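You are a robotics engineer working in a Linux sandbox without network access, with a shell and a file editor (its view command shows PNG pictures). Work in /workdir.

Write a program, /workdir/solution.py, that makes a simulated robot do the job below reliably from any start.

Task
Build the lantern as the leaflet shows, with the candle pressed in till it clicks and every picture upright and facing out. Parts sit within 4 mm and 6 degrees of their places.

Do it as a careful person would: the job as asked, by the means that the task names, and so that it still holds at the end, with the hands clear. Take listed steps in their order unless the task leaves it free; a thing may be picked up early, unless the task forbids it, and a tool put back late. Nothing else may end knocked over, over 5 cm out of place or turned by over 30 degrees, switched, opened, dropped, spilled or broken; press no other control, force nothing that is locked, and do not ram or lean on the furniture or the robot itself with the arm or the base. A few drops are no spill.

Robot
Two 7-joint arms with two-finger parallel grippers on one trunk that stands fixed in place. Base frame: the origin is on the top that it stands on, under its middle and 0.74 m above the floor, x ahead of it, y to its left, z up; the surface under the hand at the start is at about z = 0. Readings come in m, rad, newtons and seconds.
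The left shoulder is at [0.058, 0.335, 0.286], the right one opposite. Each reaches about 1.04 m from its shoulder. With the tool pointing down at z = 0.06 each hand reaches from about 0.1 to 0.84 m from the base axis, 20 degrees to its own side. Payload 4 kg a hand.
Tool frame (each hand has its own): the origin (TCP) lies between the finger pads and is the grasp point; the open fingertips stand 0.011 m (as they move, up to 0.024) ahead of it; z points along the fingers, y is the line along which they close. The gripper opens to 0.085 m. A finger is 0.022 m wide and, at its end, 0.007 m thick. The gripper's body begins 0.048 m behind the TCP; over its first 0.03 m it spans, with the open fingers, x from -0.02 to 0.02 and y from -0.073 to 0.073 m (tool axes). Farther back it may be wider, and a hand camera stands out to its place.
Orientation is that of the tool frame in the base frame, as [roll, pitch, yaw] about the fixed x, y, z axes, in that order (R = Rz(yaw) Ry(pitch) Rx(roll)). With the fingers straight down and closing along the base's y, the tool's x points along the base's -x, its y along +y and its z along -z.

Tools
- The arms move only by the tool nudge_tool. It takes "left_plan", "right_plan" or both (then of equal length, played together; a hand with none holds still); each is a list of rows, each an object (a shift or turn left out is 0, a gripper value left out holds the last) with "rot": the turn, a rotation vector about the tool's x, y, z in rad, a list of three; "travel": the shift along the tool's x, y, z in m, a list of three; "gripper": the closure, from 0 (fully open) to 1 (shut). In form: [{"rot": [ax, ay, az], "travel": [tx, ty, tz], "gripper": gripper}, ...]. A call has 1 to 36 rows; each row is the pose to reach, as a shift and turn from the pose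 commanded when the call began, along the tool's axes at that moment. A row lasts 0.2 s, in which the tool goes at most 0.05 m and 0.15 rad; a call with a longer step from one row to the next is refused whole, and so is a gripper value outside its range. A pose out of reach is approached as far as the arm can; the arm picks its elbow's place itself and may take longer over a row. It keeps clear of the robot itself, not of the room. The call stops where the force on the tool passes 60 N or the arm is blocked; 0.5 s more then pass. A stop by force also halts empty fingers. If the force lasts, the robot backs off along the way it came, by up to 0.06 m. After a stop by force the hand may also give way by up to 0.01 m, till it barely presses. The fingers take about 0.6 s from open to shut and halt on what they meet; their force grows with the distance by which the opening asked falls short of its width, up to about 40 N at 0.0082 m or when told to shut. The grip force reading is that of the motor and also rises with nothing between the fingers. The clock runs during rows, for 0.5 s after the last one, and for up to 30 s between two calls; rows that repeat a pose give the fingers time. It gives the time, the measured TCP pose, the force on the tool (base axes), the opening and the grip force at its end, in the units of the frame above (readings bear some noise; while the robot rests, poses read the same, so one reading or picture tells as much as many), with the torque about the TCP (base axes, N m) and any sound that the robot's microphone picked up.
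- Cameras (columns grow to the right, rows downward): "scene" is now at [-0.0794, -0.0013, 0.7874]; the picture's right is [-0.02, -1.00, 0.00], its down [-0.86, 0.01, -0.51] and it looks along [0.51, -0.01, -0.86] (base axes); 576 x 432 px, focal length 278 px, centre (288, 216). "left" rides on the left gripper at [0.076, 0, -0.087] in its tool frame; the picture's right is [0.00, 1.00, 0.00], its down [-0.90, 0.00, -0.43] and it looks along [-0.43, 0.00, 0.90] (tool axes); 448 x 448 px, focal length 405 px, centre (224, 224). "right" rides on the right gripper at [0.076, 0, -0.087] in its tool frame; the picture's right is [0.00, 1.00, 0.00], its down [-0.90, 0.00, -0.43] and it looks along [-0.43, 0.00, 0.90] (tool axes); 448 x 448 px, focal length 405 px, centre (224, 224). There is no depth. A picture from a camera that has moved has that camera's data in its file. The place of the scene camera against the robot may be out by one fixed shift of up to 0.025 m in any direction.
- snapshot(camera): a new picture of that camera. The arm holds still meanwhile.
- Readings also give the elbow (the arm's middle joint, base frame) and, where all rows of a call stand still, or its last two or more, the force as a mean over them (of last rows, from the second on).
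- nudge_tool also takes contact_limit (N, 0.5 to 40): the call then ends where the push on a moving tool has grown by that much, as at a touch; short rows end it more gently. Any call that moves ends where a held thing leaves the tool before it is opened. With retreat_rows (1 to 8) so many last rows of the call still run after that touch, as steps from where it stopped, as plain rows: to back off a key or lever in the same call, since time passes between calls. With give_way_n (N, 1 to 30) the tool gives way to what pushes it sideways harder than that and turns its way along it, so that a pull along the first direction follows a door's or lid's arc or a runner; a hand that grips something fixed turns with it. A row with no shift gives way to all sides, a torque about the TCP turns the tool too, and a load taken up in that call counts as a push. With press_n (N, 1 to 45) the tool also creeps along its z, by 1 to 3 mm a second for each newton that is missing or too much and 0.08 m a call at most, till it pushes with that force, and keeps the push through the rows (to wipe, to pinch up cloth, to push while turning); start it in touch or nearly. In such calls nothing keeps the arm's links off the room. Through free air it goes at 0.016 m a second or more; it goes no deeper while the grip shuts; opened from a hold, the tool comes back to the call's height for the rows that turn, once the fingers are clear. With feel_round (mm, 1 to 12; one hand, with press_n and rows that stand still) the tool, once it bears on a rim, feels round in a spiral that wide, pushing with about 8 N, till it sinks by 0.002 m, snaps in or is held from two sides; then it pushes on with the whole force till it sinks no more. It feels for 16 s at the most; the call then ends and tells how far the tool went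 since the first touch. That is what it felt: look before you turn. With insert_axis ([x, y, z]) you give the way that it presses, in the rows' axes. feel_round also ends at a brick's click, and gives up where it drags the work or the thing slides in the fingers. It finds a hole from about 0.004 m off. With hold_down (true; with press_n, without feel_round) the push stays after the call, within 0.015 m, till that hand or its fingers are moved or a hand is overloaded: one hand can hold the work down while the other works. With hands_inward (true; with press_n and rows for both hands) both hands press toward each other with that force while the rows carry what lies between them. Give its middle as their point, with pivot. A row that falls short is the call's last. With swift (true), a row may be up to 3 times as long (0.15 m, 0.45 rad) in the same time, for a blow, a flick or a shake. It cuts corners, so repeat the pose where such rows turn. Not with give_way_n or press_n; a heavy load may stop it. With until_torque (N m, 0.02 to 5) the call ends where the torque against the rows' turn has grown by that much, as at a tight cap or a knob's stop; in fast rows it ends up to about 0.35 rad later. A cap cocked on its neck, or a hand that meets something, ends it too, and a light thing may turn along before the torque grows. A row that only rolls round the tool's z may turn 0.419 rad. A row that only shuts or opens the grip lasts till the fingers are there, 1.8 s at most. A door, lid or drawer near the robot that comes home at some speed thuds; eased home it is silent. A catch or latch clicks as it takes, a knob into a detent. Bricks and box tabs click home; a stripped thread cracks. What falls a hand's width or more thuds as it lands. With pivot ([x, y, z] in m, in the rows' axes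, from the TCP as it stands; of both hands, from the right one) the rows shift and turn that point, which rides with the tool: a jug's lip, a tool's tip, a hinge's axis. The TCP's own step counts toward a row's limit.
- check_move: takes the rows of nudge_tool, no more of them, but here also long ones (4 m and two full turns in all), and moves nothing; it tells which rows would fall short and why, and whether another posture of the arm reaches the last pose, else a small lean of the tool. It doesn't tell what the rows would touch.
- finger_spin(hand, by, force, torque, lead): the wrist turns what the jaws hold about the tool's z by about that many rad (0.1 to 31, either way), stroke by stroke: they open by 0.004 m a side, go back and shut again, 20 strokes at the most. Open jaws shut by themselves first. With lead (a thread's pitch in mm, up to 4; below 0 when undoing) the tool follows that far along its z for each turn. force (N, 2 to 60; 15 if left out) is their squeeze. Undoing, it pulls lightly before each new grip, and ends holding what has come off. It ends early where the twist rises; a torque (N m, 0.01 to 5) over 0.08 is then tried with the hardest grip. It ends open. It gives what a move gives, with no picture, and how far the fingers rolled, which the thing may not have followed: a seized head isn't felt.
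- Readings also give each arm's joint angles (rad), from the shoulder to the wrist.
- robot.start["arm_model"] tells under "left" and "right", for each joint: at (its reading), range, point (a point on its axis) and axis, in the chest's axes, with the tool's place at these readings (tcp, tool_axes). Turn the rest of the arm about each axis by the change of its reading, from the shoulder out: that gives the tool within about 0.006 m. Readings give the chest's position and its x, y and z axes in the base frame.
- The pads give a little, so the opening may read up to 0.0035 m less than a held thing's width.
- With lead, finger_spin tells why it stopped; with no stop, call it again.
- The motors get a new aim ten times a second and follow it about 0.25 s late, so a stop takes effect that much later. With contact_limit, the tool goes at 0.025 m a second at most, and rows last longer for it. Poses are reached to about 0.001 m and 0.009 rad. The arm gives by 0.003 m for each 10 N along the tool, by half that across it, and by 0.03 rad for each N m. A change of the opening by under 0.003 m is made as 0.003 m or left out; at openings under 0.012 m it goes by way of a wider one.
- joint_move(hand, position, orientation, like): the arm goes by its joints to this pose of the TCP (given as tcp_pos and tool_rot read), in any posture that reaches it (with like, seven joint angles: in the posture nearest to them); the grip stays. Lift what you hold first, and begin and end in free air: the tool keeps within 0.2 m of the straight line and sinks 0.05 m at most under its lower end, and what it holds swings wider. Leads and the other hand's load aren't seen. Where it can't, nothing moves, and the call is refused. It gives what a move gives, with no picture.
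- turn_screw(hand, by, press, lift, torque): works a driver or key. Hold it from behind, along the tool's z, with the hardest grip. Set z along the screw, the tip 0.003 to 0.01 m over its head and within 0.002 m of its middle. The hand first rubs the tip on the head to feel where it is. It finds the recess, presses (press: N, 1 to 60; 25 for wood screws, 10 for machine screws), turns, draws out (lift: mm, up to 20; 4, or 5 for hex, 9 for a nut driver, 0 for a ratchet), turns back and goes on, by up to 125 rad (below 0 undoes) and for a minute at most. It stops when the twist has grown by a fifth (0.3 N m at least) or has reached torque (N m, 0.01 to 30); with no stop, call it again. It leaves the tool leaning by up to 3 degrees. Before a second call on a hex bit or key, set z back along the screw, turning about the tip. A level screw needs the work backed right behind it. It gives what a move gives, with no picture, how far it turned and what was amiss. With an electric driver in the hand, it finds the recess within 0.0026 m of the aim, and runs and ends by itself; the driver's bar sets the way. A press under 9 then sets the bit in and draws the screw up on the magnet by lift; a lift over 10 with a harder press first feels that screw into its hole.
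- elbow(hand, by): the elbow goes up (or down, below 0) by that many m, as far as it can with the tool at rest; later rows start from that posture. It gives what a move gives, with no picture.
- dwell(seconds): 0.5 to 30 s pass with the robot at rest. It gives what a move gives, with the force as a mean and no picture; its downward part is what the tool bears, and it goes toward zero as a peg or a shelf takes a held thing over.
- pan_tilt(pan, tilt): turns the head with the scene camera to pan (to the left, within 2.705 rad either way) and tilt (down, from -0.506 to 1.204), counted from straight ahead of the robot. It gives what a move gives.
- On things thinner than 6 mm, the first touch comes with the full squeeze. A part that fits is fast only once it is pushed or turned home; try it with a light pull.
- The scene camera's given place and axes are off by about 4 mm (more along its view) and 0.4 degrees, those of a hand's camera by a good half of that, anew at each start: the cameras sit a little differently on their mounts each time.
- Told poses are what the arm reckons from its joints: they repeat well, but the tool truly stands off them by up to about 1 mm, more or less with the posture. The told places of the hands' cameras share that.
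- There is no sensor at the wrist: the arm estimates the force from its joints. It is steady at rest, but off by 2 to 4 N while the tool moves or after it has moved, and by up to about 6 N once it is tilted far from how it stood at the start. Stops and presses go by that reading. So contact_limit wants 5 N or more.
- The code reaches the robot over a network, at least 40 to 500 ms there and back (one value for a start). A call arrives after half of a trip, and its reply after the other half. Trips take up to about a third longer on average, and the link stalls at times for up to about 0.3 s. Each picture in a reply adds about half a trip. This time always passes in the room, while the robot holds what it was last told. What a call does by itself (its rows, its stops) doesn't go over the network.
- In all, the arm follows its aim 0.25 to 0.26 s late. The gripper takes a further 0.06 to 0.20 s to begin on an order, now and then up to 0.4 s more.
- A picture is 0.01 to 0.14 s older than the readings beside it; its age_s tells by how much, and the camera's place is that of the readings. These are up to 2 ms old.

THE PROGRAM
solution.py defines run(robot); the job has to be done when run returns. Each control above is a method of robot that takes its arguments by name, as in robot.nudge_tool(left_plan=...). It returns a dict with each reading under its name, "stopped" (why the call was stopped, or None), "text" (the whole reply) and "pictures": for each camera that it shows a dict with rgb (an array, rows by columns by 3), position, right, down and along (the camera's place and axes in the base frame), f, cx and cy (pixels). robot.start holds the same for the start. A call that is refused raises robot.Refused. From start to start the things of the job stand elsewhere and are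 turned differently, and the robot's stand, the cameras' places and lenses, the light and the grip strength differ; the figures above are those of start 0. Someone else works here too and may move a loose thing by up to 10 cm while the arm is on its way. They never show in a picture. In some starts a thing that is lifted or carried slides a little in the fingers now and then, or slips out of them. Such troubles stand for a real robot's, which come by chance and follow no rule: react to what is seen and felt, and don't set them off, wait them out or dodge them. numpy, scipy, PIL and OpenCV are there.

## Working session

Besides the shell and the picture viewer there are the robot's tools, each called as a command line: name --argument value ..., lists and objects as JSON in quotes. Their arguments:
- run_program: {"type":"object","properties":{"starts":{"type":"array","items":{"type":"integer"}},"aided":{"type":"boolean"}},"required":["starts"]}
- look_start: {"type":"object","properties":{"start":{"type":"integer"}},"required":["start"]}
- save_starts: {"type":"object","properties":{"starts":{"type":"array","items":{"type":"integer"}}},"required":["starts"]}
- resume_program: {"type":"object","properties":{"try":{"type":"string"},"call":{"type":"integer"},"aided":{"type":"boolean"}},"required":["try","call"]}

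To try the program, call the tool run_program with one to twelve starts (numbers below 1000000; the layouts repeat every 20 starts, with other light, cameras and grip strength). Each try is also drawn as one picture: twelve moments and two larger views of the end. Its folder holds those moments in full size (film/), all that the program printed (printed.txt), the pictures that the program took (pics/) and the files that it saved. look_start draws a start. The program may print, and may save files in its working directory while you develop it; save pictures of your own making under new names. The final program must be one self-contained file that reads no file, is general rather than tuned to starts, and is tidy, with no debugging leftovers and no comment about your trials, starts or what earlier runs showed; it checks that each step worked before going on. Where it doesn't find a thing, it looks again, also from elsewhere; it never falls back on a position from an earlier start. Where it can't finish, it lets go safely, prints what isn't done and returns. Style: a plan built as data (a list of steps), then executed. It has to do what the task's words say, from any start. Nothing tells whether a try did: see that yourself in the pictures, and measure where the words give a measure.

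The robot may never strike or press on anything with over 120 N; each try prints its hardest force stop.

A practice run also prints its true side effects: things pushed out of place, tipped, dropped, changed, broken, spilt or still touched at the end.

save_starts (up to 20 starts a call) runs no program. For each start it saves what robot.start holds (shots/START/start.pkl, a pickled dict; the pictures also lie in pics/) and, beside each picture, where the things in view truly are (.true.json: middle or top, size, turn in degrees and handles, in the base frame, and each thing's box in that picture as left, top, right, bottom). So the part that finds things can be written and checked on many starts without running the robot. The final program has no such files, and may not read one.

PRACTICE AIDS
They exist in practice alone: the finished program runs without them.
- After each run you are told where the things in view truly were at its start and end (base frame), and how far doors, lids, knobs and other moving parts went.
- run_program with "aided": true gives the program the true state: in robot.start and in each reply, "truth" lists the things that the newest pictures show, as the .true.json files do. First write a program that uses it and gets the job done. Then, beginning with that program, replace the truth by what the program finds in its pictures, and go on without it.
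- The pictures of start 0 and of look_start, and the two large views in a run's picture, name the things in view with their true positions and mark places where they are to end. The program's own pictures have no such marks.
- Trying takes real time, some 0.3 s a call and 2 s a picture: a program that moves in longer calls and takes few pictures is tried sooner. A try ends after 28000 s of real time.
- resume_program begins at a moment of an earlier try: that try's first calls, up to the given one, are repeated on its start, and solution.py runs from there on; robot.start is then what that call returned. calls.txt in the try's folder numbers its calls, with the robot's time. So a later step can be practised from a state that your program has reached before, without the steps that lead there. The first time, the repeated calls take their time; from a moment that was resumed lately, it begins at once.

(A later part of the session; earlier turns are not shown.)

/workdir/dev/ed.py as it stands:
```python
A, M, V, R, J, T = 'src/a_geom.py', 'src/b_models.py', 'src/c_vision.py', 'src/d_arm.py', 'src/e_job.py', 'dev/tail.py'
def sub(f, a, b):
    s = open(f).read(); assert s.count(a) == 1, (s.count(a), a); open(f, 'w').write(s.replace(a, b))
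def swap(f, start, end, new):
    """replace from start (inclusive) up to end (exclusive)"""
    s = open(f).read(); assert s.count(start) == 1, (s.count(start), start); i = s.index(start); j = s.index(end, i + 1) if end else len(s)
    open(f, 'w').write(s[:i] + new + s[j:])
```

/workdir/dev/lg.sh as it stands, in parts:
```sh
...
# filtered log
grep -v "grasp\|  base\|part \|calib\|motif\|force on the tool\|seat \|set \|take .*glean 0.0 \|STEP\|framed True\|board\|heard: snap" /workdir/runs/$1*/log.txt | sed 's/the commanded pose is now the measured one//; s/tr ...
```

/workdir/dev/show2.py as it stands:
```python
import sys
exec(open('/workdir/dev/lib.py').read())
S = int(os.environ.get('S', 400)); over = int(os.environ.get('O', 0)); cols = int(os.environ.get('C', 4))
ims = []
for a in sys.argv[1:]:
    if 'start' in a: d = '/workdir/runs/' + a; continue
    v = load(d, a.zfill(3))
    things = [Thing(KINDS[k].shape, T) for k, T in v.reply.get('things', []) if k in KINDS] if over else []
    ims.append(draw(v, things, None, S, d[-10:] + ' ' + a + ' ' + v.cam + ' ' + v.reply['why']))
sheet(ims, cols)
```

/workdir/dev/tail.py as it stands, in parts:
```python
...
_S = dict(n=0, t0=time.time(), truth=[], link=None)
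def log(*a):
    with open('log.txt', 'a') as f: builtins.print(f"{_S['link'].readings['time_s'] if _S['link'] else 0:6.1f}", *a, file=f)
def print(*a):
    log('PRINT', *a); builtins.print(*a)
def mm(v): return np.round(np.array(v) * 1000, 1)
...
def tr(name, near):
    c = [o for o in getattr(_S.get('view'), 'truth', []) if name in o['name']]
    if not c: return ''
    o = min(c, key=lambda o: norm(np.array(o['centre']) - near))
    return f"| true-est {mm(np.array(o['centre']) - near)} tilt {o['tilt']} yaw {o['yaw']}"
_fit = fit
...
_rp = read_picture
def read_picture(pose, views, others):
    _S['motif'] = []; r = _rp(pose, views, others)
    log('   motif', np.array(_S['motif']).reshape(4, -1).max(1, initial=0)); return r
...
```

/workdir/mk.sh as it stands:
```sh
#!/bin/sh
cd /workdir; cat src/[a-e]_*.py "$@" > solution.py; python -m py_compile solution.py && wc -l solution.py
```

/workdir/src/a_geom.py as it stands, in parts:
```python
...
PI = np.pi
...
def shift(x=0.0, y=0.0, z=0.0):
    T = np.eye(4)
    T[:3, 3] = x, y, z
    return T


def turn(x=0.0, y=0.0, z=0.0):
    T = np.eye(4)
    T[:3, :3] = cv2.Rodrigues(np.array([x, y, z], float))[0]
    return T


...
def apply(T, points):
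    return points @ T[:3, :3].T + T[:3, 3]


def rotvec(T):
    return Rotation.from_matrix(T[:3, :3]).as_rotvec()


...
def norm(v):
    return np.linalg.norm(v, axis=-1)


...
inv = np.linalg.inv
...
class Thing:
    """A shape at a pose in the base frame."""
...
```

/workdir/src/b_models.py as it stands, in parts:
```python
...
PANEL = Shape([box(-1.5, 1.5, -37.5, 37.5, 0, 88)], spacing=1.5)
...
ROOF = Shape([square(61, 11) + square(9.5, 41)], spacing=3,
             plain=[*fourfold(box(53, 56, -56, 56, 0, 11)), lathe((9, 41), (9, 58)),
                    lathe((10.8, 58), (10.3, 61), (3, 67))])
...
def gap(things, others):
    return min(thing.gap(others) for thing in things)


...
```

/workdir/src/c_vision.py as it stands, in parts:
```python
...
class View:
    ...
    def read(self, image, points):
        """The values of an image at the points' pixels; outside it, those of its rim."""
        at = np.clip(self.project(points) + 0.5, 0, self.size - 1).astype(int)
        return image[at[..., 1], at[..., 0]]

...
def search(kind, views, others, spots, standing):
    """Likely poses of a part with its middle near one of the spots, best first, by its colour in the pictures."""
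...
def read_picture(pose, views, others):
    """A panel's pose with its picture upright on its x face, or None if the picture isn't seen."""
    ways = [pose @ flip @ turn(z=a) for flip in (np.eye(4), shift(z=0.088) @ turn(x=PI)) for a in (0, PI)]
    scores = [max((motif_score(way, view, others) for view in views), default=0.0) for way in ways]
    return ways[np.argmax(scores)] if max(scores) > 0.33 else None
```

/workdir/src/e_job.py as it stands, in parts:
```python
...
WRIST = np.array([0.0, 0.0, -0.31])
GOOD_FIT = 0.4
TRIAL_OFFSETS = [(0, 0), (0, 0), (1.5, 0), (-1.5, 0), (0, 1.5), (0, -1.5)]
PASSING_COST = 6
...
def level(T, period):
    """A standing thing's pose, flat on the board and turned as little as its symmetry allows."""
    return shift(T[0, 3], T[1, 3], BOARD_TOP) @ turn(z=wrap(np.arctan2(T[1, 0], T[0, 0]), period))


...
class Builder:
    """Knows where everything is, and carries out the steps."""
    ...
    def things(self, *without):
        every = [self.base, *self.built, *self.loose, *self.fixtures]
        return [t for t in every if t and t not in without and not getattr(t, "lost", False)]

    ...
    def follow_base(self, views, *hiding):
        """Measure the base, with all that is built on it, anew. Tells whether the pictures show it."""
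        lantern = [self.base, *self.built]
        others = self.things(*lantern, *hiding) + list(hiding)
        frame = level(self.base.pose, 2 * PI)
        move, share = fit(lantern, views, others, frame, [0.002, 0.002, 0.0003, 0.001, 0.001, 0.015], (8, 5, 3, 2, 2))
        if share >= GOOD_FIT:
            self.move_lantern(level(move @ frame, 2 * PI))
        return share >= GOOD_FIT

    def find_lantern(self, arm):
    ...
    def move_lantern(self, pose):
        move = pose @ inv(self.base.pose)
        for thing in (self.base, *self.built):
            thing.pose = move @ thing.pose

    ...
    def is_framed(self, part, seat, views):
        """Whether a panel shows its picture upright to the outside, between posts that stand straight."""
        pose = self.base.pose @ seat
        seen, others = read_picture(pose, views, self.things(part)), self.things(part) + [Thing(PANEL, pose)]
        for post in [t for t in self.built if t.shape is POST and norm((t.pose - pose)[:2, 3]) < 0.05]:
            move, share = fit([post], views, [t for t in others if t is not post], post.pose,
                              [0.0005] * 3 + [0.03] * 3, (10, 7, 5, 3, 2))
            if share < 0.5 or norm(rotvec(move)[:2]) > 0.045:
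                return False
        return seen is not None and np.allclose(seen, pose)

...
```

run_program --starts '[37,35,39,40,41,42]' --aided true

```text
start 37: the program ran to its end; ended at 1354 s after 565 calls; force stops 0; side effects: none; picture: runs/027_start37/film.png
truly, at the start (base frame, m): grooved post middle [0.225, 0.225, 0.062], turned -90.0 degrees; grooved post middle [0.225, 0.3, 0.062], turned -90.0 degrees; grooved post middle [0.345, 0.225, 0.062], turned -90.0 degrees; grooved post middle [0.345, 0.3, 0.062], turned -90.0 degrees; picture panel middle [0.216, -0.2, 0.052], turned -90.0 degrees; picture panel middle [0.217, -0.325, 0.052], turned -90.0 degrees; picture panel middle [0.346, -0.2, 0.052], turned -90.0 degrees; picture panel middle [0.347, -0.325, 0.052], turned -90.0 degrees; lantern roof middle [0.365, 0.12, 0.042], turned -90.0 degrees; electric candle middle [0.21, 0.1, 0.035], turned -90.0 degrees; lantern leaflet middle [0.575, -0.04, 0.133], turned -90.0 degrees; lantern base middle [0.285, -0.04, 0.025], turned -90.0 degrees; lantern kit board middle [0.295, -0.04, 0.013], turned -90.0 degrees
truly, at the end (base frame, m): grooved post middle [0.243, -0.082, 0.07], turned -90.0 degrees; grooved post middle [0.243, 0.002, 0.07], turned 180.0 degrees; picture panel middle [0.285, 0.002, 0.078], turned -180.0 degrees; picture panel middle [0.243, -0.04, 0.078], turned -90.0 degrees; lantern roof middle [0.286, -0.041, 0.15], turned 91.0 degrees; lantern leaflet middle [0.575, -0.04, 0.133], turned -90.0 degrees; lantern base middle [0.285, -0.04, 0.025], turned -90.0 degrees; lantern kit board middle [0.295, -0.04, 0.013], turned -90.0 degrees
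candle: the candle slipped out of the left hand.
front right post: the post slipped out of the left hand.
right panel: the panel slipped out of the right hand.
front panel: the panel slipped out of the left hand.
roof: the roof slipped out of the left hand.
The lantern is built.

start 35: the program ran to its end; ended at 1320 s after 518 calls; force stops 0; side effects: none; picture: runs/027_start35/film.png
truly, at the start (base frame, m): grooved post middle [0.225, 0.225, 0.062], turned -90.0 degrees; grooved post middle [0.225, 0.3, 0.062], turned -90.0 degrees; grooved post middle [0.345, 0.225, 0.062], turned -90.0 degrees; grooved post middle [0.345, 0.3, 0.062], turned -90.0 degrees; picture panel middle [0.216, -0.2, 0.052], turned -90.0 degrees; picture panel middle [0.217, -0.325, 0.052], turned -90.0 degrees; picture panel middle [0.346, -0.2, 0.052], turned -90.0 degrees; picture panel middle [0.347, -0.325, 0.052], turned -90.0 degrees; lantern roof middle [0.365, 0.12, 0.042], turned -90.0 degrees; electric candle middle [0.21, 0.1, 0.035], turned -90.0 degrees; lantern leaflet middle [0.575, -0.04, 0.133], turned -90.0 degrees; lantern base middle [0.285, -0.04, 0.025], turned -90.0 degrees; lantern kit board middle [0.295, -0.04, 0.013], turned -90.0 degrees
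truly, at the end (base frame, m): grooved post middle [0.243, 0.002, 0.07], turned -90.0 degrees; grooved post middle [0.243, -0.081, 0.07], turned -90.0 degrees; grooved post middle [0.327, 0.002, 0.07], turned 180.0 degrees; picture panel middle [0.284, 0.003, 0.078], turned 180.0 degrees; picture panel middle [0.243, -0.039, 0.078], turned -90.0 degrees; lantern roof middle [0.286, -0.037, 0.15], turned 180.0 degrees; lantern leaflet middle [0.575, -0.04, 0.133], turned -90.0 degrees; lantern base middle [0.285, -0.04, 0.025], turned -90.0 degrees; lantern kit board middle [0.295, -0.04, 0.013], turned -90.0 degrees
candle: the candle slipped out of the left hand.
front left post: the post slipped out of the left hand.
front panel: the panel slipped out of the left hand.
roof: the roof slipped out of the left hand.
The lantern is built.

start 39: the program ran to its end; ended at 877 s after 411 calls; force stops 0; side effects: none; picture: runs/027_start39/film.png
truly, at the start (base frame, m): grooved post middle [0.225, 0.225, 0.062], turned -90.0 degrees; grooved post middle [0.225, 0.3, 0.062], turned -90.0 degrees; grooved post middle [0.345, 0.225, 0.062], turned -90.0 degrees; grooved post middle [0.345, 0.3, 0.062], turned -90.0 degrees; picture panel middle [0.216, -0.2, 0.052], turned -90.0 degrees; picture panel middle [0.217, -0.325, 0.052], turned -90.0 degrees; picture panel middle [0.346, -0.2, 0.052], turned -90.0 degrees; picture panel middle [0.347, -0.325, 0.052], turned -90.0 degrees; lantern roof middle [0.365, 0.12, 0.042], turned -90.0 degrees; electric candle middle [0.21, 0.1, 0.035], turned -90.0 degrees; lantern leaflet middle [0.575, -0.04, 0.133], turned -90.0 degrees; lantern base middle [0.285, -0.04, 0.025], turned -90.0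 degrees; lantern kit board middle [0.295, -0.04, 0.013], turned -90.0 degrees
truly, at the end (base frame, m): grooved post middle [0.243, -0.082, 0.07], turned -90.0 degrees; grooved post middle [0.243, 0.002, 0.07], turned -180.0 degrees; picture panel middle [0.243, -0.04, 0.078], turned -90.0 degrees; lantern roof middle [0.285, -0.04, 0.15], turned -90.0 degrees; lantern leaflet middle [0.575, -0.04, 0.133], turned -90.0 degrees; lantern base middle [0.285, -0.04, 0.025], turned -90.0 degrees; lantern kit board middle [0.295, -0.04, 0.013], turned -90.0 degrees
candle: the candle slipped out of the left hand.
front panel: the panel slipped out of the left hand.
roof: the roof slipped out of the left hand.
The lantern is built.

start 40: the program ran to its end; ended at 1241 s after 530 calls; force stops 0; side effects: none; picture: runs/027_start40/film.png
truly, at the start (base frame, m): grooved post middle [0.275, 0.225, 0.062], turned -90.0 degrees; grooved post middle [0.275, 0.3, 0.062], turned -90.0 degrees; grooved post middle [0.395, 0.225, 0.062], turned -90.0 degrees; grooved post middle [0.395, 0.3, 0.062], turned -90.0 degrees; picture panel middle [0.266, -0.2, 0.052], turned -90.0 degrees; picture panel middle [0.266, -0.325, 0.052], turned -90.0 degrees; picture panel middle [0.396, -0.2, 0.052], turned -90.0 degrees; picture panel middle [0.396, -0.325, 0.052], turned -90.0 degrees; lantern roof middle [0.415, 0.12, 0.042], turned -90.0 degrees; electric candle middle [0.26, 0.1, 0.035], turned -90.0 degrees; lantern base middle [0.335, -0.04, 0.025], turned -90.0 degrees; lantern leaflet middle [0.633, -0.043, 0.133], turned -89.0 degrees; lantern kit board middle [0.345, -0.04, 0.013], turned -90.0 degrees
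truly, at the end (base frame, m): grooved post middle [0.293, 0.002, 0.07], turned 180.0 degrees; grooved post middle [0.293, -0.082, 0.07], turned 0.0 degrees; picture panel middle [0.294, -0.04, 0.078], turned -90.0 degrees; lantern roof middle [0.335, -0.04, 0.15], turned -90.0 degrees; lantern base middle [0.335, -0.04, 0.025], turned -90.0 degrees; lantern kit board middle [0.345, -0.04, 0.013], turned -90.0 degrees; lantern leaflet middle [0.633, -0.043, 0.133], turned -89.0 degrees
candle: the candle slipped out of the left hand.
front right post: the post slipped out of the left hand.
front panel: the panel slipped out of the right hand.
front panel: no hand could get at the panel.
front panel: no hand could get at the panel.
roof: the roof slipped out of the left hand.
The lantern is built.

start 41: the program ran to its end; ended at 875 s after 389 calls; force stops 0; side effects: none; picture: runs/027_start41/film.png
truly, at the start (base frame, m): grooved post middle [0.275, 0.275, 0.062], turned -90.0 degrees; grooved post middle [0.275, 0.35, 0.062], turned -90.0 degrees; grooved post middle [0.395, 0.275, 0.062], turned -90.0 degrees; grooved post middle [0.395, 0.35, 0.062], turned -90.0 degrees; picture panel middle [0.266, -0.15, 0.052], turned -90.0 degrees; picture panel middle [0.266, -0.275, 0.052], turned -90.0 degrees; picture panel middle [0.396, -0.15, 0.052], turned -90.0 degrees; picture panel middle [0.396, -0.275, 0.052], turned -90.0 degrees; lantern roof middle [0.415, 0.17, 0.042], turned -90.0 degrees; electric candle middle [0.26, 0.15, 0.035], turned -90.0 degrees; lantern leaflet middle [0.633, -0.027, 0.133], turned -90.0 degrees; lantern base middle [0.335, 0.01, 0.025], turned -90.0 degrees; lantern kit board middle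 [0.345, 0.01, 0.013], turned -90.0 degrees
truly, at the end (base frame, m): grooved post middle [0.293, -0.032, 0.07], turned -90.0 degrees; grooved post middle [0.293, 0.052, 0.07], turned -179.0 degrees; picture panel middle [0.293, 0.01, 0.078], turned -90.0 degrees; lantern roof middle [0.335, 0.01, 0.15], turned 180.0 degrees; lantern base middle [0.335, 0.01, 0.025], turned -90.0 degrees; lantern kit board middle [0.345, 0.01, 0.013], turned -90.0 degrees; lantern leaflet middle [0.633, -0.027, 0.133], turned -90.0 degrees
back left post: the post slipped out of the left hand.
right panel: the panel slipped out of the right hand.
The lantern is built.

start 42: the program ran to its end; ended at 1998 s after 747 calls; force stops 0; side effects: none; picture: runs/027_start42/film.png
truly, at the start (base frame, m): grooved post middle [0.225, 0.225, 0.062], turned -90.0 degrees; grooved post middle [0.225, 0.3, 0.062], turned -90.0 degrees; grooved post middle [0.345, 0.225, 0.062], turned -90.0 degrees; grooved post middle [0.345, 0.3, 0.062], turned -90.0 degrees; picture panel middle [0.216, -0.2, 0.052], turned -90.0 degrees; picture panel middle [0.217, -0.325, 0.052], turned -90.0 degrees; picture panel middle [0.346, -0.2, 0.052], turned -90.0 degrees; picture panel middle [0.347, -0.325, 0.052], turned -90.0 degrees; lantern roof middle [0.365, 0.12, 0.042], turned -90.0 degrees; electric candle middle [0.21, 0.1, 0.035], turned -90.0 degrees; lantern leaflet middle [0.583, -0.06, 0.133], turned -88.0 degrees; lantern base middle [0.285, -0.04, 0.025], turned -90.0 degrees; lantern kit board middle [0.295, -0.04, 0.013], turned -90.0 degrees
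truly, at the end (base frame, m): grooved post middle [0.243, -0.081, 0.07], turned -91.0 degrees; grooved post middle [0.244, 0.003, 0.07], turned 180.0 degrees; picture panel middle [0.244, -0.04, 0.078], turned -90.0 degrees; lantern roof middle [0.286, -0.039, 0.15], turned 179.0 degrees; lantern base middle [0.286, -0.039, 0.025], turned -90.0 degrees; lantern kit board middle [0.295, -0.04, 0.013], turned -90.0 degrees; lantern leaflet middle [0.583, -0.06, 0.133], turned -88.0 degrees
back left post: the post slipped out of the left hand.
left panel: the panel slipped out of the left hand.
right panel: the panel slipped out of the right hand.
right panel: the panel slipped out of the right hand.
front panel: the panel slipped out of the left hand.
front panel: it does not sit as it should.
roof: the roof slipped out of the left hand.
The lantern is built.
```

```bash
cd /workdir; for s in 37 35 39 40 41 42; do echo "== $s"; sed 's/the commanded pose is now the measured one//; s/true-est/t-e/; s/  */ /g' runs/027_start$s/log.txt | grep "SHORT\|REFUSED\|blocked\|PRESSED\|PUT DOWN\|DISLODGED\|framed False\|real\|unread\|lost\|left the tool\|LANTERN" | cut -c1-170; done; echo; sed 's/true-est/t-e/; s/  */ /g' runs/027_start35/log.txt | tail -16 | cut -c1-200
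```

```text
== 37
1145.3 framed False [0.85, 0.85] [0.007, 0.003]
1353.8 real 1606
== 35
 130.4 part panel [ 215.6 -199.6 8. ] r[ 0.051 -0.002 3.14 ] unread
 130.4 part panel [ 215.5 -324.4 8. ] r[ 0.053 -0.005 3.14 ] unread
1089.7 framed False [0.8, 0.8] [0.005, 0.002]
1227.2 REFUSED joint_move was refused: it found no way there; nothing moved [0.38, -0.17988893878492962, 0.32]
1227.2 REFUSED joint_move was refused: it found no way there; nothing moved [0.38, -0.17988893878492962, 0.32]
1320.0 real 1442
== 39
 242.9 REFUSED joint_move was refused: it found no way there; nothing moved [0.38, -0.18040577609004937, 0.32]
 242.9 REFUSED joint_move was refused: it found no way there; nothing moved [0.38, -0.18040577609004937, 0.32]
 876.9 real 1006
== 40
 114.9 part panel [ 265.4 -200. 8. ] r[-0.064 0.002 -3.139] unread
 114.9 part panel [ 265.8 -325.2 8. ] r[-0.058 -0.003 -3.14 ] unread
 828.8 DISLODGED [array([ 300. , -580.3, 300.1]), array([ 241.1, -296.3, 259.9])]
 935.3 DISLODGED [array([ 299.8, -579.5, 300. ]), array([ 172.5, -267.4, 259.9])]
1241.1 real 1459
== 41
 874.9 real 1096
== 42
 130.8 part panel [ 215.1 -199.1 8. ] r[ 0.049 -0.004 3.139] unread
 130.8 part panel [ 215.1 -324.2 8. ] r[ 0.047 -0.003 3.139] unread
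1009.2 SHORT left hand out of reach, approached as far as the arm can: row 10 (row 10: joint 6, 7 at its end (1 is at the shoulder); short by 0.006 m and 0.157 rad)
1018.7 joint_move stopped (right hand): the held thing left the tool; ['heard: thud']
1525.2 framed False [0.93, 0.79] [0.006, 0.004]
1551.8 framed False [0.82, 0.83] [0.0, 0.001]
1578.1 framed False [0.8, 0.79] [0.001, 0.002]
1752.0 REFUSED joint_move was refused: it found no way there; nothing moved [0.38, -0.17933325530881972, 0.32]
1752.0 REFUSED joint_move was refused: it found no way there; nothing moved [0.38, -0.17933325530881972, 0.32]
1838.6 framed False [0.83, 0.79] [0.005, 0.002]
1997.9 real 2195

1222.9 take roof left 116 0.94 head -2.07 lean 0.39 glean 2.74 w 0.0039 25.6 [361.1 72.2 59.3] r[-2.29 0.578 -0.241] | t-e [ 0.6 -0.2 0.2] tilt 134 yaw 62.0
1227.2 REFUSED joint_move was refused: it found no way there; nothing moved [0.38, -0.17988893878492962, 0.32]
1227.2 REFUSED joint_move was refused: it found no way there; nothing moved [0.38, -0.17988893878492962, 0.32]
1254.6 polish 120 4 0.76 [-1.1 -0.6 3.4] r[-0.021 -0.054 0.007]
1275.7 take roof right 121 0.79 head 2.54 lean 1.42 glean 0.0 w 0.0216 28.7 [ 323.7 -182.2 234.2] r[ 0.105 -1.798 1.993] | t-e [ 0.3 -0.6 0.9] tilt 81 yaw 8.0
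1291.0 grasp 122 0.76 foot [ 0.6 0.2 64.4] d [ 0.2 0.2 -0.5] [ 0.8 -0.5 -0.3] | t-e [-1. -0.9 -0.1] tilt 81 yaw 8.0
1299.1 grasp 123 0.7 foot [ 0.9 0.2 63.6] d [ 0.3 -0.1 -0.8] [ 0.7 0.2 -3.2] | t-e [-0.8 -0.9 0.1] tilt 0 yaw -180.0
1299.1 base 123 [0.56] [0.8 0.9] 0.007 | t-e [-0.8 -1.1 0. ] tilt 0 yaw -90.0
1301.7 grasp 124 0.69 foot [-0. 0.3 64. ] d [-0.9 0.2 0.4] [-1.8 -3. 0.8] | t-e [-1.1 -1.7 -0. ] tilt 0 yaw -180.0
1301.7 base 124 [0.6] [0.2 1.6] -0.0019 | t-e [-1. -2.6 0. ] tilt 0 yaw -90.0
1306.7 nudge_tool stopped in row 10 (right hand): the force on the tool changed by as much as was asked; the commanded pose now []
1306.7 set roof head -1.58 off [ 0.2 0.3 -0.4] F [0.0, 0.2, 0.6]
1312.2 base 125 [0.92] [-0. -0.4] -0.0011 | t-e [-1. -2.2 0. ] tilt 0 yaw -90.0
1312.2 seat roof 125 [0.66, 0.66, 0.67] 0.3 | t-e [-0.1 -0.1 0.9] tilt 0 yaw 180.0
1312.2 PRINT The lantern is built.
1320.0 real 1442
```

```bash
cd /workdir; sed 's/the commanded pose is now the measured one//; s/true-est/t-e/; s/  */ /g' runs/027_start42/log.txt | awk '$1>1020 && $1<1800' | grep -v " base \|motif\|polish" | cut -c1-185; echo; grep -h "set panel\|set roof" runs/027_start*/log.txt | sed 's/  */ /g' | cut -c1-90 | awk '{printf "%s | ", $0} NR%2==0 {print ""}'
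```

```text
1037.6 PRINT right panel: the panel slipped out of the right hand.
1090.7 found panel 098 0.89 [ 432.4 -169.7 9.3] r[-1.77 0.713 1.769] up [-0.72 0.7 0. ] x [ 0. 0. -1.] False | t-e [ 0.2 -0.9 0.7] tilt 90 yaw 46.0 61
1090.7 choose right pass cost 2.07 [-10.7 0. 44. ] r[0. 1.571 0. ] w 0.075 1
1120.8 take panel right 099 0.76 head 2.37 lean 0.0 glean 1.57 w 0.0745 18.4 [ 432.4 -169.8 9.3] r[-1.772 0.713 1.769] | t-e [ 0.2 -0.8 0.7] tilt 90 yaw 46.0
1224.3 take panel left 110 0.76 head -3.14 lean 0.77 glean 0.0 w 0.0031 18.9 [ 380.3 -200.7 179.5] r[-0.607 0.608 1.485] | t-e [-0.3 0.8 0.1] tilt 45 yaw 180.0
1233.2 grasp 111 0.79 foot [ 0.1 0. 62.1] d [0. 0. 0.] [ 0. 0. -0.] | t-e [0.1 0.5 0.3] tilt 44 yaw -180.0
1242.0 grasp 112 0.9 foot [ 0.1 0. 62.1] d [0. 0. 0.] [ 0. 0. -0.] | t-e [-0.4 -0.2 0.2] tilt 0 yaw 0.0
1244.2 grasp 113 0.9 foot [ 0.1 0. 62.1] d [0. 0. 0.] [ 0. 0. -0.] | t-e [-0.3 0. 0.1] tilt 0 yaw 0.0
1252.0 set panel head 0.0 off [ 0.2 0.2 19.5] F [0.5, -0.2, -0.4]
1257.8 seat panel 114 [0.97, 0.94, 0.63] 0.3 | t-e [ -0.2 -0.5 -19.5] tilt 0 yaw 0.0
1257.8 framed True [0.83, 0.81] [0.002, 0.006]
1257.8 STEP front panel
1329.9 take panel left 117 0.81 head 1.58 lean 0.12 glean 0.12 w 0.0027 18.9 [ 216.2 -325.1 8. ] r[-0.056 0.003 -3.137] | t-e [-0.7 0.2 0. ] tilt 3 yaw -90.0
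1334.2 grasp 118 0.92 foot [-7.3 -0. 61.4] d [0. 0. 0.] [ 0. -0. -0.] | t-e [-0.2 -0.1 0.5] tilt 2 yaw -90.0
1340.9 DROP panel row 8 at [243.2 -39.5 283.5] 0.0
1340.9 PRINT front panel: the panel slipped out of the left hand.
1355.8 seat panel 122 [0.31, 0.2, 0.19] None | t-e [ 41.7 -42.4 -187.7] tilt 0 yaw 0.0
1355.8 seat panel 122 [0.31, 0.2, 0.19] None | t-e [ 41.7 -42.4 -187.7] tilt 0 yaw 0.0
1401.5 found panel 128 0.83 [228. 36.1 45. ] r[ 1.566 0.132 -0.132] up [ 0. -1. 0.] x [ 0.99 -0. -0.17] True | t-e [ 0. -0.1 -0.1] tilt 90 yaw 0.0 54
1401.5 choose left pass cost 2.0 [ 0. 46. 76.] r[ 1.209 -1.209 1.209] w 0.003 19
1446.9 take panel left 129 0.86 head 1.56 lean 0.17 glean 1.57 w 0.0027 18.9 [227.9 34.3 45. ] r[ 1.567 0.13 -0.135] | t-e [ 0.3 1.7 -0.1] tilt 90 yaw 0.0
1490.4 take panel right 134 0.72 head 1.57 lean 0.84 glean 0.12 w 0.0027 18.7 [ 379.8 -163.8 129.6] r[ 0.723 0.002 -0.001] | t-e [0.2 1. 1.4] tilt 139 yaw 90.0
1500.5 grasp 135 0.86 foot [ 7.2 0. 61.8] d [0. 0. 0.] [-0. -0. -0.] | t-e [0.7 1.4 2. ] tilt 139 yaw 90.0
1509.4 grasp 136 0.9 foot [ 7.2 0. 61.8] d [0. 0. 0.] [-0. -0. -0.] | t-e [-0.5 -2. -0. ] tilt 180 yaw -90.0
1511.5 grasp 137 0.89 foot [ 7.2 0. 61.8] d [0. 0. 0.] [-0. -0. -0.] | t-e [ 0.4 -1.2 0.4] tilt 180 yaw -90.0
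1519.4 set panel head -1.57 off [-0.1 -0.2 19.8] F [-0.5, -1.0, 0.5]
1525.2 seat panel 138 [0.59, 0.59, 0.63] -0.6 | t-e [ 0.1 -1.6 -19.8] tilt 180 yaw -90.0
1525.2 framed False [0.93, 0.79] [0.006, 0.004]
1551.8 seat panel 142 [0.68, 0.67, 0.66] 0.2 | t-e [ 0.1 -1.6 -19.8] tilt 180 yaw -90.0
1551.8 framed False [0.82, 0.83] [0.0, 0.001]
1551.8 seat panel 142 [0.68, 0.67, 0.66] 0.2 | t-e [ 0.1 -1.6 -19.8] tilt 180 yaw -90.0
1551.8 PRINT front panel: it does not sit as it should.
1578.1 seat panel 146 [0.65, 0.65, 0.61] 0.4 | t-e [ 0.1 -1.6 -19.8] tilt 180 yaw -90.0
1578.1 framed False [0.8, 0.79] [0.001, 0.002]
1578.1 seat panel 146 [0.65, 0.65, 0.61] 0.3 | t-e [ 0.1 -1.6 -19.8] tilt 180 yaw -90.0
1630.7 found panel 152 0.74 [246.8 8. 84.5] r[ 0.021 2.21 -2.215] up [-0. -1. 0.] x [-1. 0. -0.02] False | t-e [-2.8 -4. -6.6] tilt 180 yaw -90.0 65
1666.1 choose right pass cost 2.0 [ -0. -46. 60.] r[-1.209 1.209 1.209] w 0.003 6
1698.0 take panel right 155 0.84 head -1.58 lean 0.02 glean 1.57 w 0.0027 18.9 [245.1 7.6 84.5] r[ 0.037 2.213 -2.218] | t-e [-0.6 -3.6 -6.6] tilt 180 yaw -90.0
1752.0 REFUSED joint_move was refused: it found no way there; nothing moved [0.38, -0.17933325530881972, 0.32]
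1752.0 REFUSED joint_move was refused: it found no way there; nothing moved [0.38, -0.17933325530881972, 0.32]

 719.4 set panel head 1.56 off [ 0.2 -0.4 20. ] F [0.6, -0.8, 2.0] |  799.4 set panel head 0.0 off [-0.7 -0.3 20.1] F [0.0, -0.1, -0.4] | 
 842.8 set panel head -0.0 off [-0.1 -0.1 20. ] F [1.4, -2.1, 0.4] | 1085.1 set panel head -1.57 off [ 0.3 0.3 19.4] F [0.6, 0.5, 0.8] | 
1306.7 set roof head -1.58 off [ 0.2 0.3 -0.4] F [0.0, 0.2, 0.6] |  720.1 set panel head 1.57 off [ 0.2 0.1 19.7] F [-0.1, 0.4, 1.6] | 
 773.8 set panel head 0.0 off [-0.1 0. 19.5] F [-0.1, 0.6, 0.7] |  931.6 set panel head -3.14 off [-0.1 -0.4 20.5] F [0.2, 0.0, 1.5] | 
1141.5 set panel head -1.57 off [-0.2 0.2 20. ] F [0.2, -0.7, 0.4] | 1342.1 set roof head -1.56 off [-0.6 -0.5 0.2] F [-0.6, 0.2, 0.5] | 
 500.5 set panel head 1.57 off [-0. -0.2 20.3] F [0.5, -0.1, 2.7] |  551.6 set panel head 0.0 off [ 0.4 0.2 19.9] F [0.5, 0.7, 0.9] | 
 587.0 set panel head -0.0 off [-0. -0.1 19.8] F [1.2, -2.2, 2.3] |  746.1 set panel head -1.57 off [ 0.4 0.2 19.7] F [1.4, -2.9, 1.7] | 
 869.1 set roof head 1.57 off [ 0.3 -0.5 0.2] F [-1.6, 1.2, 0.6] |  572.2 set panel head 1.57 off [-0.5 0.4 19.4] F [0.2, -0.3, 0.0] | 
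 628.2 set panel head -3.14 off [-0.1 -0.2 18.7] F [0.4, 2.3, -0.1] |  666.0 set panel head -0.0 off [ 0. 0.2 20.3] F [-0.4, 1.2, 0.5] | 
1110.5 set panel head -1.57 off [-0. 0.1 19.3] F [0.1, 1.4, 2.0] | 1233.3 set roof head 1.56 off [-0.1 -0.2 -0.2] F [1.3, -1.7, -0.2] | 
 544.2 set panel head 1.58 off [-0.2 0.4 20.2] F [-0.7, -0.1, 2.3] |  585.5 set panel head -3.14 off [-0.2 -0.2 20.3] F [0.6, 0.9, 1.9] | 
 782.7 set panel head -0.0 off [-0.6 -0.1 19.6] F [0.2, 0.2, 0.7] |  824.2 set panel head -1.57 off [ 0.5 -0.1 19.7] F [0.3, 0.6, 0.6] | 
 866.6 set roof head 1.56 off [-0. -0.8 -0.3] F [-2.3, 0.3, 2.5] |  593.3 set panel head 1.57 off [-0.2 -0.5 19.4] F [-1.6, -0.5, 0.6] | 
 849.2 set panel head -3.14 off [-0.2 -0.1 20.1] F [0.0, -0.5, 0.7] | 1252.0 set panel head 0.0 off [ 0.2 0.2 19.5] F [0.5, -0.2, -0.4] | 
1519.4 set panel head -1.57 off [-0.1 -0.2 19.8] F [-0.5, -1.0, 0.5] | 1834.3 set panel head -1.57 off [ 0.3 0.4 20.3] F [0.5, -0.2, 1.2] | 
1988.3 set roof head 1.56 off [ 0.1 -0.8 0.9] F [-0.4, -0.1, -0.2] | 
```

```bash
cd /workdir; grep -h "motif" runs/027_start42/log.txt | awk '$1>1390 && $1<1850' | tr -s ' '; S=320 C=4 O=1 python dev/show2.py 027_start42 123 124 125 126 127 128 027_start35 123 124 125 027_start41 $(ls runs/027_start41 | grep v_ | tail -3 | cut -c3-5)
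```

```text
1401.5 motif [0.12 0. 0.4 0. ]
1525.2 motif [0. 0. 0. 0.]
1551.8 motif [0. 0.13 0. 0.64]
1578.1 motif [0. 0.12 0. 0.63]
1630.7 motif [0.14 0.14 0.15 0.12]
1666.1 motif [0.09 0.16 0. 0.1 ]
1746.2 motif [0.12 0.1 0.02 0.81]
1838.6 motif [0. 0. 0. 0.]
```

View /workdir/tmp/z.png

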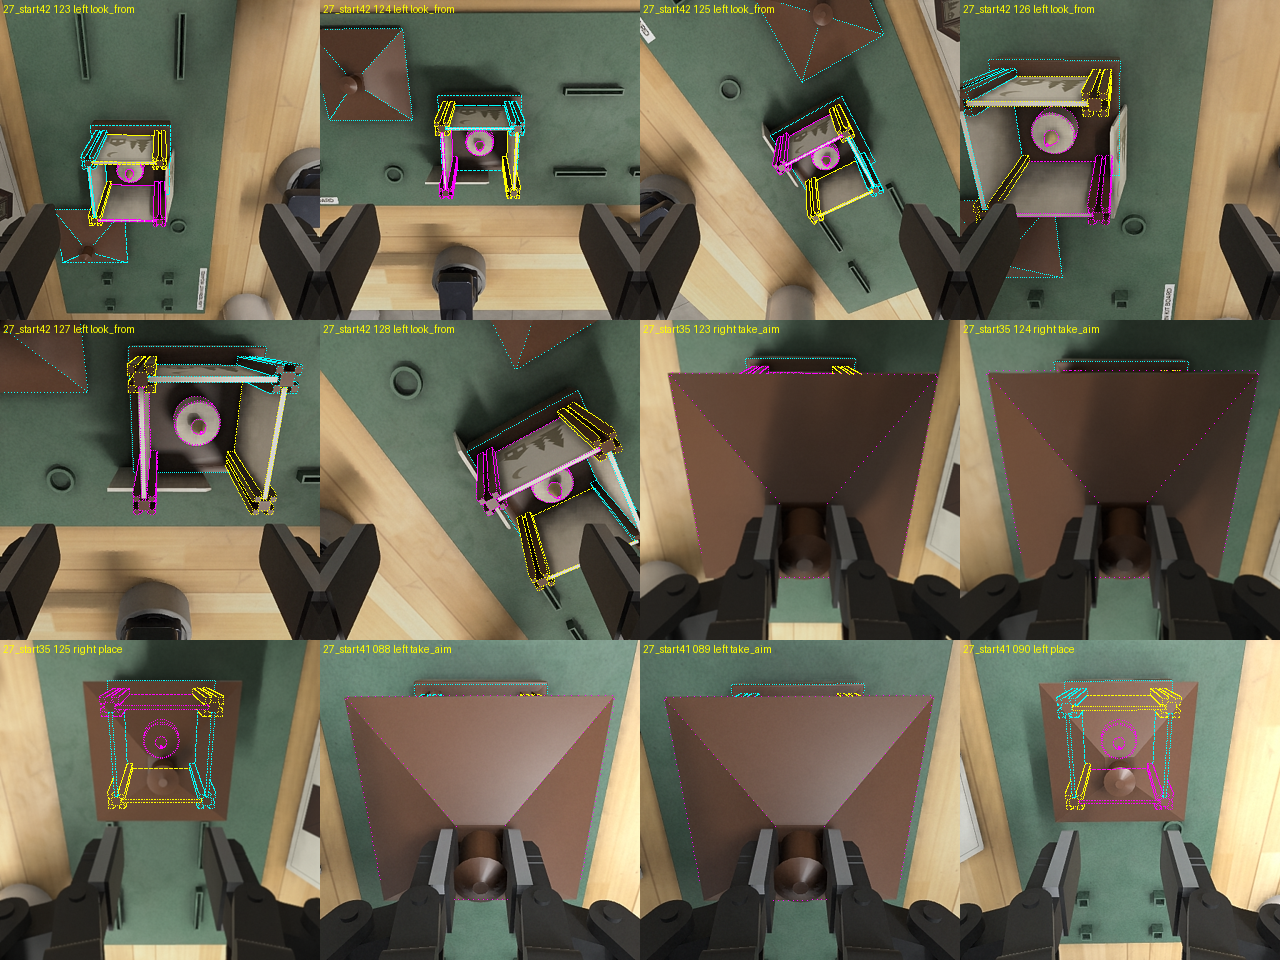

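```bash
cd /workdir; python - <<'EOF'
import re, glob, numpy as np
best = []; sh = {}
for f in glob.glob('runs/01[589]_*/log.txt') + glob.glob('runs/02[467]_*/log.txt'):
    L = open(f).read().splitlines(); kind = None
    for i, l in enumerate(L):
        m = re.search(r'motif \[(.*)\]', l)
        if m:
            s = np.sort(np.array(m.group(1).split(), float)); nxt = L[i + 1].split()[1] if i + 1 < len(L) else ''
            best.append((s[-1], s[-2], nxt, f[5:16]))
        m = re.search(r'take (\w+)', l)
        if m: kind = m.group(1)
        m = re.search(r'  base \d+ \[(.*?)\] \[(.*?)\] .*true-est \[(.*?)\]', l)
        if m and 'grasp' in L[i - 1]: sh.setdefault(kind, []).append((float(m.group(1).split(',')[-1]), np.abs(np.array(m.group(2).split(), float)).max(), np.abs(np.array(m.group(3).split(), float)[:2]).max()))
for tag in ('framed', 'other'):
    b = np.array([x[:2] for x in best if (x[2] == 'framed') == (tag == 'framed')])
    print(tag, np.histogram(b[:, 0], np.arange(0, 1.01, 0.05))[0], 'second', np.histogram(b[:, 1], np.arange(0, 0.6, 0.05))[0])
for k, v in sh.items():
    v = np.array(v); print(k, len(v), 'share pct', np.percentile(v[:, 0], [0, 5, 25, 50]), 'move', np.percentile(v[:, 1], [50, 90, 100]), 'err', np.percentile(v[:, 2], [50, 90, 100]))
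print(sorted(sh['roof'], key=lambda e: -e[2])[:8])
EOF
```

```text
framed [ 5  0  0  0  0  0  0  0  0  1  1 19 30 26  1  3  0  0  0  0] second [75  3  6  2  0  0  0  0  0  0  0]
other [19  8 17  6  1  0  0  0  2  1  2  0  1  1  2 30 85  0  0  0] second [ 28  13 111  15   2   6   0   0   0   0   0]
candle 44 share pct [0.61 0.63 0.73 0.78] move [0.3  0.77 1.4 ] err [0.8 1.3 2. ]
post 164 share pct [0.67 0.71 0.76 0.79] move [0.3 0.7 2.4] err [0.6 1.1 1.6]
panel 154 share pct [0.61 0.68 0.71 0.75] move [0.3  1.27 2.8 ] err [1.  1.5 1.8]
roof 32 share pct [0.52   0.5765 0.62   0.675 ] move [0.35 1.58 2.5 ] err [0.9  1.39 2.6 ]
[(0.6, np.float64(1.6), np.float64(2.6)), (0.65, np.float64(0.2), np.float64(1.8)), (0.63, np.float64(0.7), np.float64(1.6)), (0.59, np.float64(1.7), np.float64(1.4)), (0.71, np.float64(0.9), np.float64(1.3)), (0.52, np.float64(1.3), np.float64(1.3)), (0.69, np.float64(0.2), np.float64(1.2)), (0.77, np.float64(0.3), np.float64(1.2))]
```

```bash
cd /workdir; cat > tmp/e.py <<'EOF'
exec(open('dev/ed.py').read())
sub(V, "def read_picture(pose, views, others):", "def read_picture(pose, views, others, least=0.52):")
sub(V, "if max(scores) > 0.33 else None", "if max(scores) > least else None")
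sub(J, '''        seen, others = read_picture(pose, views, self.things(part)), self.things(part) + [Thing(PANEL, pose)]
''', '''        seen = read_picture(pose, views, self.things(part), 0.42)
        others = self.things(part) + [Thing(PANEL, pose)]
''')
sub(J, '''        if share >= GOOD_FIT:
            self.move_lantern(level(move @ frame, 2 * PI))
        return share >= GOOD_FIT
''', '''        glimpse = len(views) == 1 and any(thing.shape is ROOF for thing in hiding)
        if share > SURE_FIT and norm((move @ frame - frame)[:3, 3]) > (0.003 if glimpse else 0.0):
            self.move_lantern(level(move @ frame, 2 * PI))
        return share > SURE_FIT
''')
sub(J, "GOOD_FIT = 0.4\n", "GOOD_FIT, SURE_FIT = 0.4, 0.5\n")
sub(T, "def read_picture(pose, views, others):\n    _S['motif'] = []; r = _rp(pose, views, others)", "def read_picture(*a):\n    _S['motif'] = []; r = _rp(*a)")
EOF
python tmp/e.py; cat > dev/moves.py <<'EOF'

# ======== dev only: shifted beliefs, as if someone had moved a thing ========
_mr = None
_perform0 = Builder.perform
def perform(self, step):
    global _mr
    if _mr is None: _mr = np.random.default_rng(int(self.link.robot.start['pictures']['scene']['rgb'].sum()) + SEED)
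    log('STEP', step.name)
    part = min((p for p in self.loose if p.kind.name == step.kind), key=lambda p: (p.lost, norm(p.middle - self.base.middle)))
    for name, thing, rest in ((step.kind, part, [part]), ('base', self.base, [self.base, *self.built])):
        if _mr.random() < MOVES.get(name, 0):
            for _ in range(200):
                a, r = _mr.uniform(-PI, PI), _mr.uniform(0.008, 0.1)
                P = shift(r * np.cos(a), r * np.sin(a)) @ shift(*thing.middle) @ turn(z=_mr.uniform(-0.3, 0.3) * _mr.integers(2)) @ shift(*-thing.middle) @ thing.pose
                x, y, _z = apply(inv(self.board.pose) @ P, thing.shape.middle)
                if abs(x) < 0.09 and abs(y) < 0.33 and Thing(thing.shape, P).gap([t for t in self.things(*rest) if t not in self.fixtures]) > 0.025:
                    log('MOVED', name, mm((P - thing.pose)[:3, 3]), round(rotvec(P @ inv(thing.pose))[2], 2))
                    if name == 'base': self.move_lantern(P)
                    else: thing.pose = P
                    break
    _perform0(self, step)
Builder.perform = perform
ATTEMPTS = 6
EOF
cat > dev/cfg.py <<'EOF'
SEED = 2
MOVES = dict(candle=0.5, post=0.1, panel=0.1, roof=0.7, base=0.25)
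EOF
./mk.sh dev/tail.py dev/cfg.py dev/moves.py
```

```text
1676 solution.py
```

run_program --starts '[43,44,45,46,47]' --aided true

```text
start 43: the program ran to its end; ended at 906 s after 416 calls; force stops 0; side effects: none; picture: runs/028_start43/film.png
truly, at the start (base frame, m): grooved post middle [0.275, 0.125, 0.062], turned -90.0 degrees; grooved post middle [0.275, 0.2, 0.062], turned -90.0 degrees; grooved post middle [0.395, 0.125, 0.062], turned -90.0 degrees; grooved post middle [0.395, 0.2, 0.062], turned -90.0 degrees; picture panel middle [0.266, -0.3, 0.052], turned -90.0 degrees; picture panel middle [0.266, -0.425, 0.052], turned -90.0 degrees; picture panel middle [0.396, -0.3, 0.052], turned -90.0 degrees; picture panel middle [0.396, -0.425, 0.052], turned -90.0 degrees; lantern roof middle [0.415, 0.02, 0.042], turned -90.0 degrees; electric candle middle [0.26, 0.0, 0.035], turned -90.0 degrees; lantern base middle [0.335, -0.14, 0.025], turned -90.0 degrees; lantern leaflet middle [0.638, -0.144, 0.133], turned -90.0 degrees; lantern kit board middle [0.345, -0.14, 0.013], turned -90.0 degrees
truly, at the end (base frame, m): grooved post middle [0.293, -0.098, 0.07], turned -180.0 degrees; grooved post middle [0.293, -0.182, 0.07], turned -90.0 degrees; picture panel middle [0.293, -0.14, 0.078], turned -90.0 degrees; lantern roof middle [0.336, -0.139, 0.15], turned 90.0 degrees
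candle: the candle is not where it was.
back panel: the panel is not where it was.
roof: the roof is not where it was.
The lantern is built.

start 44: the program ran to its end; ended at 1085 s after 413 calls; force stops 0; side effects: none; picture: runs/028_start44/film.png
truly, at the start (base frame, m): grooved post middle [0.225, 0.225, 0.062], turned -90.0 degrees; grooved post middle [0.225, 0.3, 0.062], turned -90.0 degrees; grooved post middle [0.345, 0.225, 0.062], turned -90.0 degrees; grooved post middle [0.345, 0.3, 0.062], turned -90.0 degrees; picture panel middle [0.216, -0.2, 0.052], turned -90.0 degrees; picture panel middle [0.216, -0.325, 0.052], turned -90.0 degrees; picture panel middle [0.346, -0.2, 0.052], turned -90.0 degrees; picture panel middle [0.346, -0.325, 0.052], turned -90.0 degrees; lantern roof middle [0.365, 0.12, 0.042], turned -90.0 degrees; electric candle middle [0.21, 0.1, 0.035], turned -90.0 degrees; lantern leaflet middle [0.581, -0.07, 0.133], turned -92.0 degrees; lantern base middle [0.285, -0.04, 0.025], turned -90.0 degrees; lantern kit board middle [0.295, -0.04, 0.013], turned -90.0 degrees
truly, at the end (base frame, m): grooved post middle [0.243, -0.082, 0.07], turned -90.0 degrees; grooved post middle [0.243, 0.002, 0.07], turned 180.0 degrees; picture panel middle [0.243, -0.04, 0.078], turned -90.0 degrees; lantern roof middle [0.285, -0.04, 0.15], turned 90.0 degrees; lantern base middle [0.285, -0.04, 0.025], turned -90.0 degrees; lantern kit board middle [0.295, -0.04, 0.013], turned -90.0 degrees; lantern leaflet middle [0.581, -0.07, 0.133], turned -92.0 degrees
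candle: the candle is not where it was.
back right post: the post is not where it was.
roof: the roof is not where it was.
The lantern is built.

start 45: the program ran to its end; ended at 879 s after 383 calls; force stops 0; side effects: none; picture: runs/028_start45/film.png
truly, at the start (base frame, m): grooved post middle [0.225, 0.225, 0.062], turned -90.0 degrees; grooved post middle [0.225, 0.3, 0.062], turned -90.0 degrees; grooved post middle [0.345, 0.225, 0.062], turned -90.0 degrees; grooved post middle [0.345, 0.3, 0.062], turned -90.0 degrees; picture panel middle [0.216, -0.2, 0.052], turned -90.0 degrees; picture panel middle [0.217, -0.325, 0.052], turned -90.0 degrees; picture panel middle [0.346, -0.2, 0.052], turned -90.0 degrees; picture panel middle [0.347, -0.325, 0.052], turned -90.0 degrees; lantern roof middle [0.365, 0.12, 0.042], turned -90.0 degrees; electric candle middle [0.21, 0.1, 0.035], turned -90.0 degrees; lantern leaflet middle [0.559, -0.097, 0.133], turned -90.0 degrees; lantern base middle [0.285, -0.04, 0.025], turned -90.0 degrees; lantern kit board middle [0.295, -0.04, 0.013], turned -90.0 degrees
truly, at the end (base frame, m): grooved post middle [0.243, 0.003, 0.07], turned -180.0 degrees; grooved post middle [0.243, -0.081, 0.07], turned -90.0 degrees; picture panel middle [0.243, -0.039, 0.078], turned -90.0 degrees; lantern roof middle [0.286, -0.039, 0.15], turned 90.0 degrees; lantern base middle [0.285, -0.039, 0.025], turned -90.0 degrees; lantern kit board middle [0.295, -0.04, 0.013], turned -90.0 degrees
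candle: the candle is not where it was.
roof: the roof is not where it was.
The lantern is built.

start 46: the program ran to its end; ended at 840 s after 374 calls; force stops 0; side effects: none; picture: runs/028_start46/film.png
truly, at the start (base frame, m): grooved post middle [0.275, 0.175, 0.062], turned -90.0 degrees; grooved post middle [0.275, 0.25, 0.062], turned -90.0 degrees; grooved post middle [0.395, 0.175, 0.062], turned -90.0 degrees; grooved post middle [0.395, 0.25, 0.062], turned -90.0 degrees; picture panel middle [0.267, -0.25, 0.052], turned -90.0 degrees; picture panel middle [0.267, -0.375, 0.052], turned -90.0 degrees; picture panel middle [0.397, -0.25, 0.052], turned -90.0 degrees; picture panel middle [0.397, -0.375, 0.052], turned -90.0 degrees; lantern roof middle [0.415, 0.07, 0.042], turned -90.0 degrees; electric candle middle [0.26, 0.05, 0.035], turned -90.0 degrees; lantern leaflet middle [0.627, -0.153, 0.133], turned -93.0 degrees; lantern base middle [0.335, -0.09, 0.025], turned -90.0 degrees; lantern kit board middle [0.345, -0.09, 0.013], turned -90.0 degrees
truly, at the end (base frame, m): grooved post middle [0.293, -0.048, 0.07], turned -180.0 degrees; grooved post middle [0.293, -0.132, 0.07], turned -90.0 degrees; picture panel middle [0.293, -0.09, 0.078], turned -90.0 degrees; lantern roof middle [0.334, -0.091, 0.15], turned 90.0 degrees; lantern base middle [0.335, -0.09, 0.025], turned -90.0 degrees
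front panel: the panel is not where it was.
roof: the roof is not where it was.
The lantern is built.

start 47: the program ran to its end; ended at 736 s after 350 calls; force stops 0; side effects: none; picture: runs/028_start47/film.png
truly, at the start (base frame, m): grooved post middle [0.275, 0.175, 0.062], turned -90.0 degrees; grooved post middle [0.275, 0.25, 0.062], turned -90.0 degrees; grooved post middle [0.395, 0.175, 0.062], turned -90.0 degrees; grooved post middle [0.395, 0.25, 0.062], turned -90.0 degrees; picture panel middle [0.267, -0.25, 0.052], turned -90.0 degrees; picture panel middle [0.267, -0.375, 0.052], turned -90.0 degrees; picture panel middle [0.397, -0.25, 0.052], turned -90.0 degrees; picture panel middle [0.397, -0.375, 0.052], turned -90.0 degrees; lantern roof middle [0.415, 0.07, 0.042], turned -90.0 degrees; electric candle middle [0.26, 0.05, 0.035], turned -90.0 degrees; lantern leaflet middle [0.635, -0.18, 0.133], turned -90.0 degrees; lantern base middle [0.335, -0.09, 0.025], turned -90.0 degrees; lantern kit board middle [0.345, -0.09, 0.013], turned -90.0 degrees
truly, at the end (base frame, m): grooved post middle [0.293, -0.048, 0.07], turned -179.0 degrees; grooved post middle [0.293, -0.132, 0.07], turned -90.0 degrees; picture panel middle [0.293, -0.09, 0.078], turned -90.0 degrees; lantern roof middle [0.335, -0.09, 0.15], turned 90.0 degrees
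back panel: the panel is not where it was.
roof: the roof is not where it was.
The lantern is built.
```

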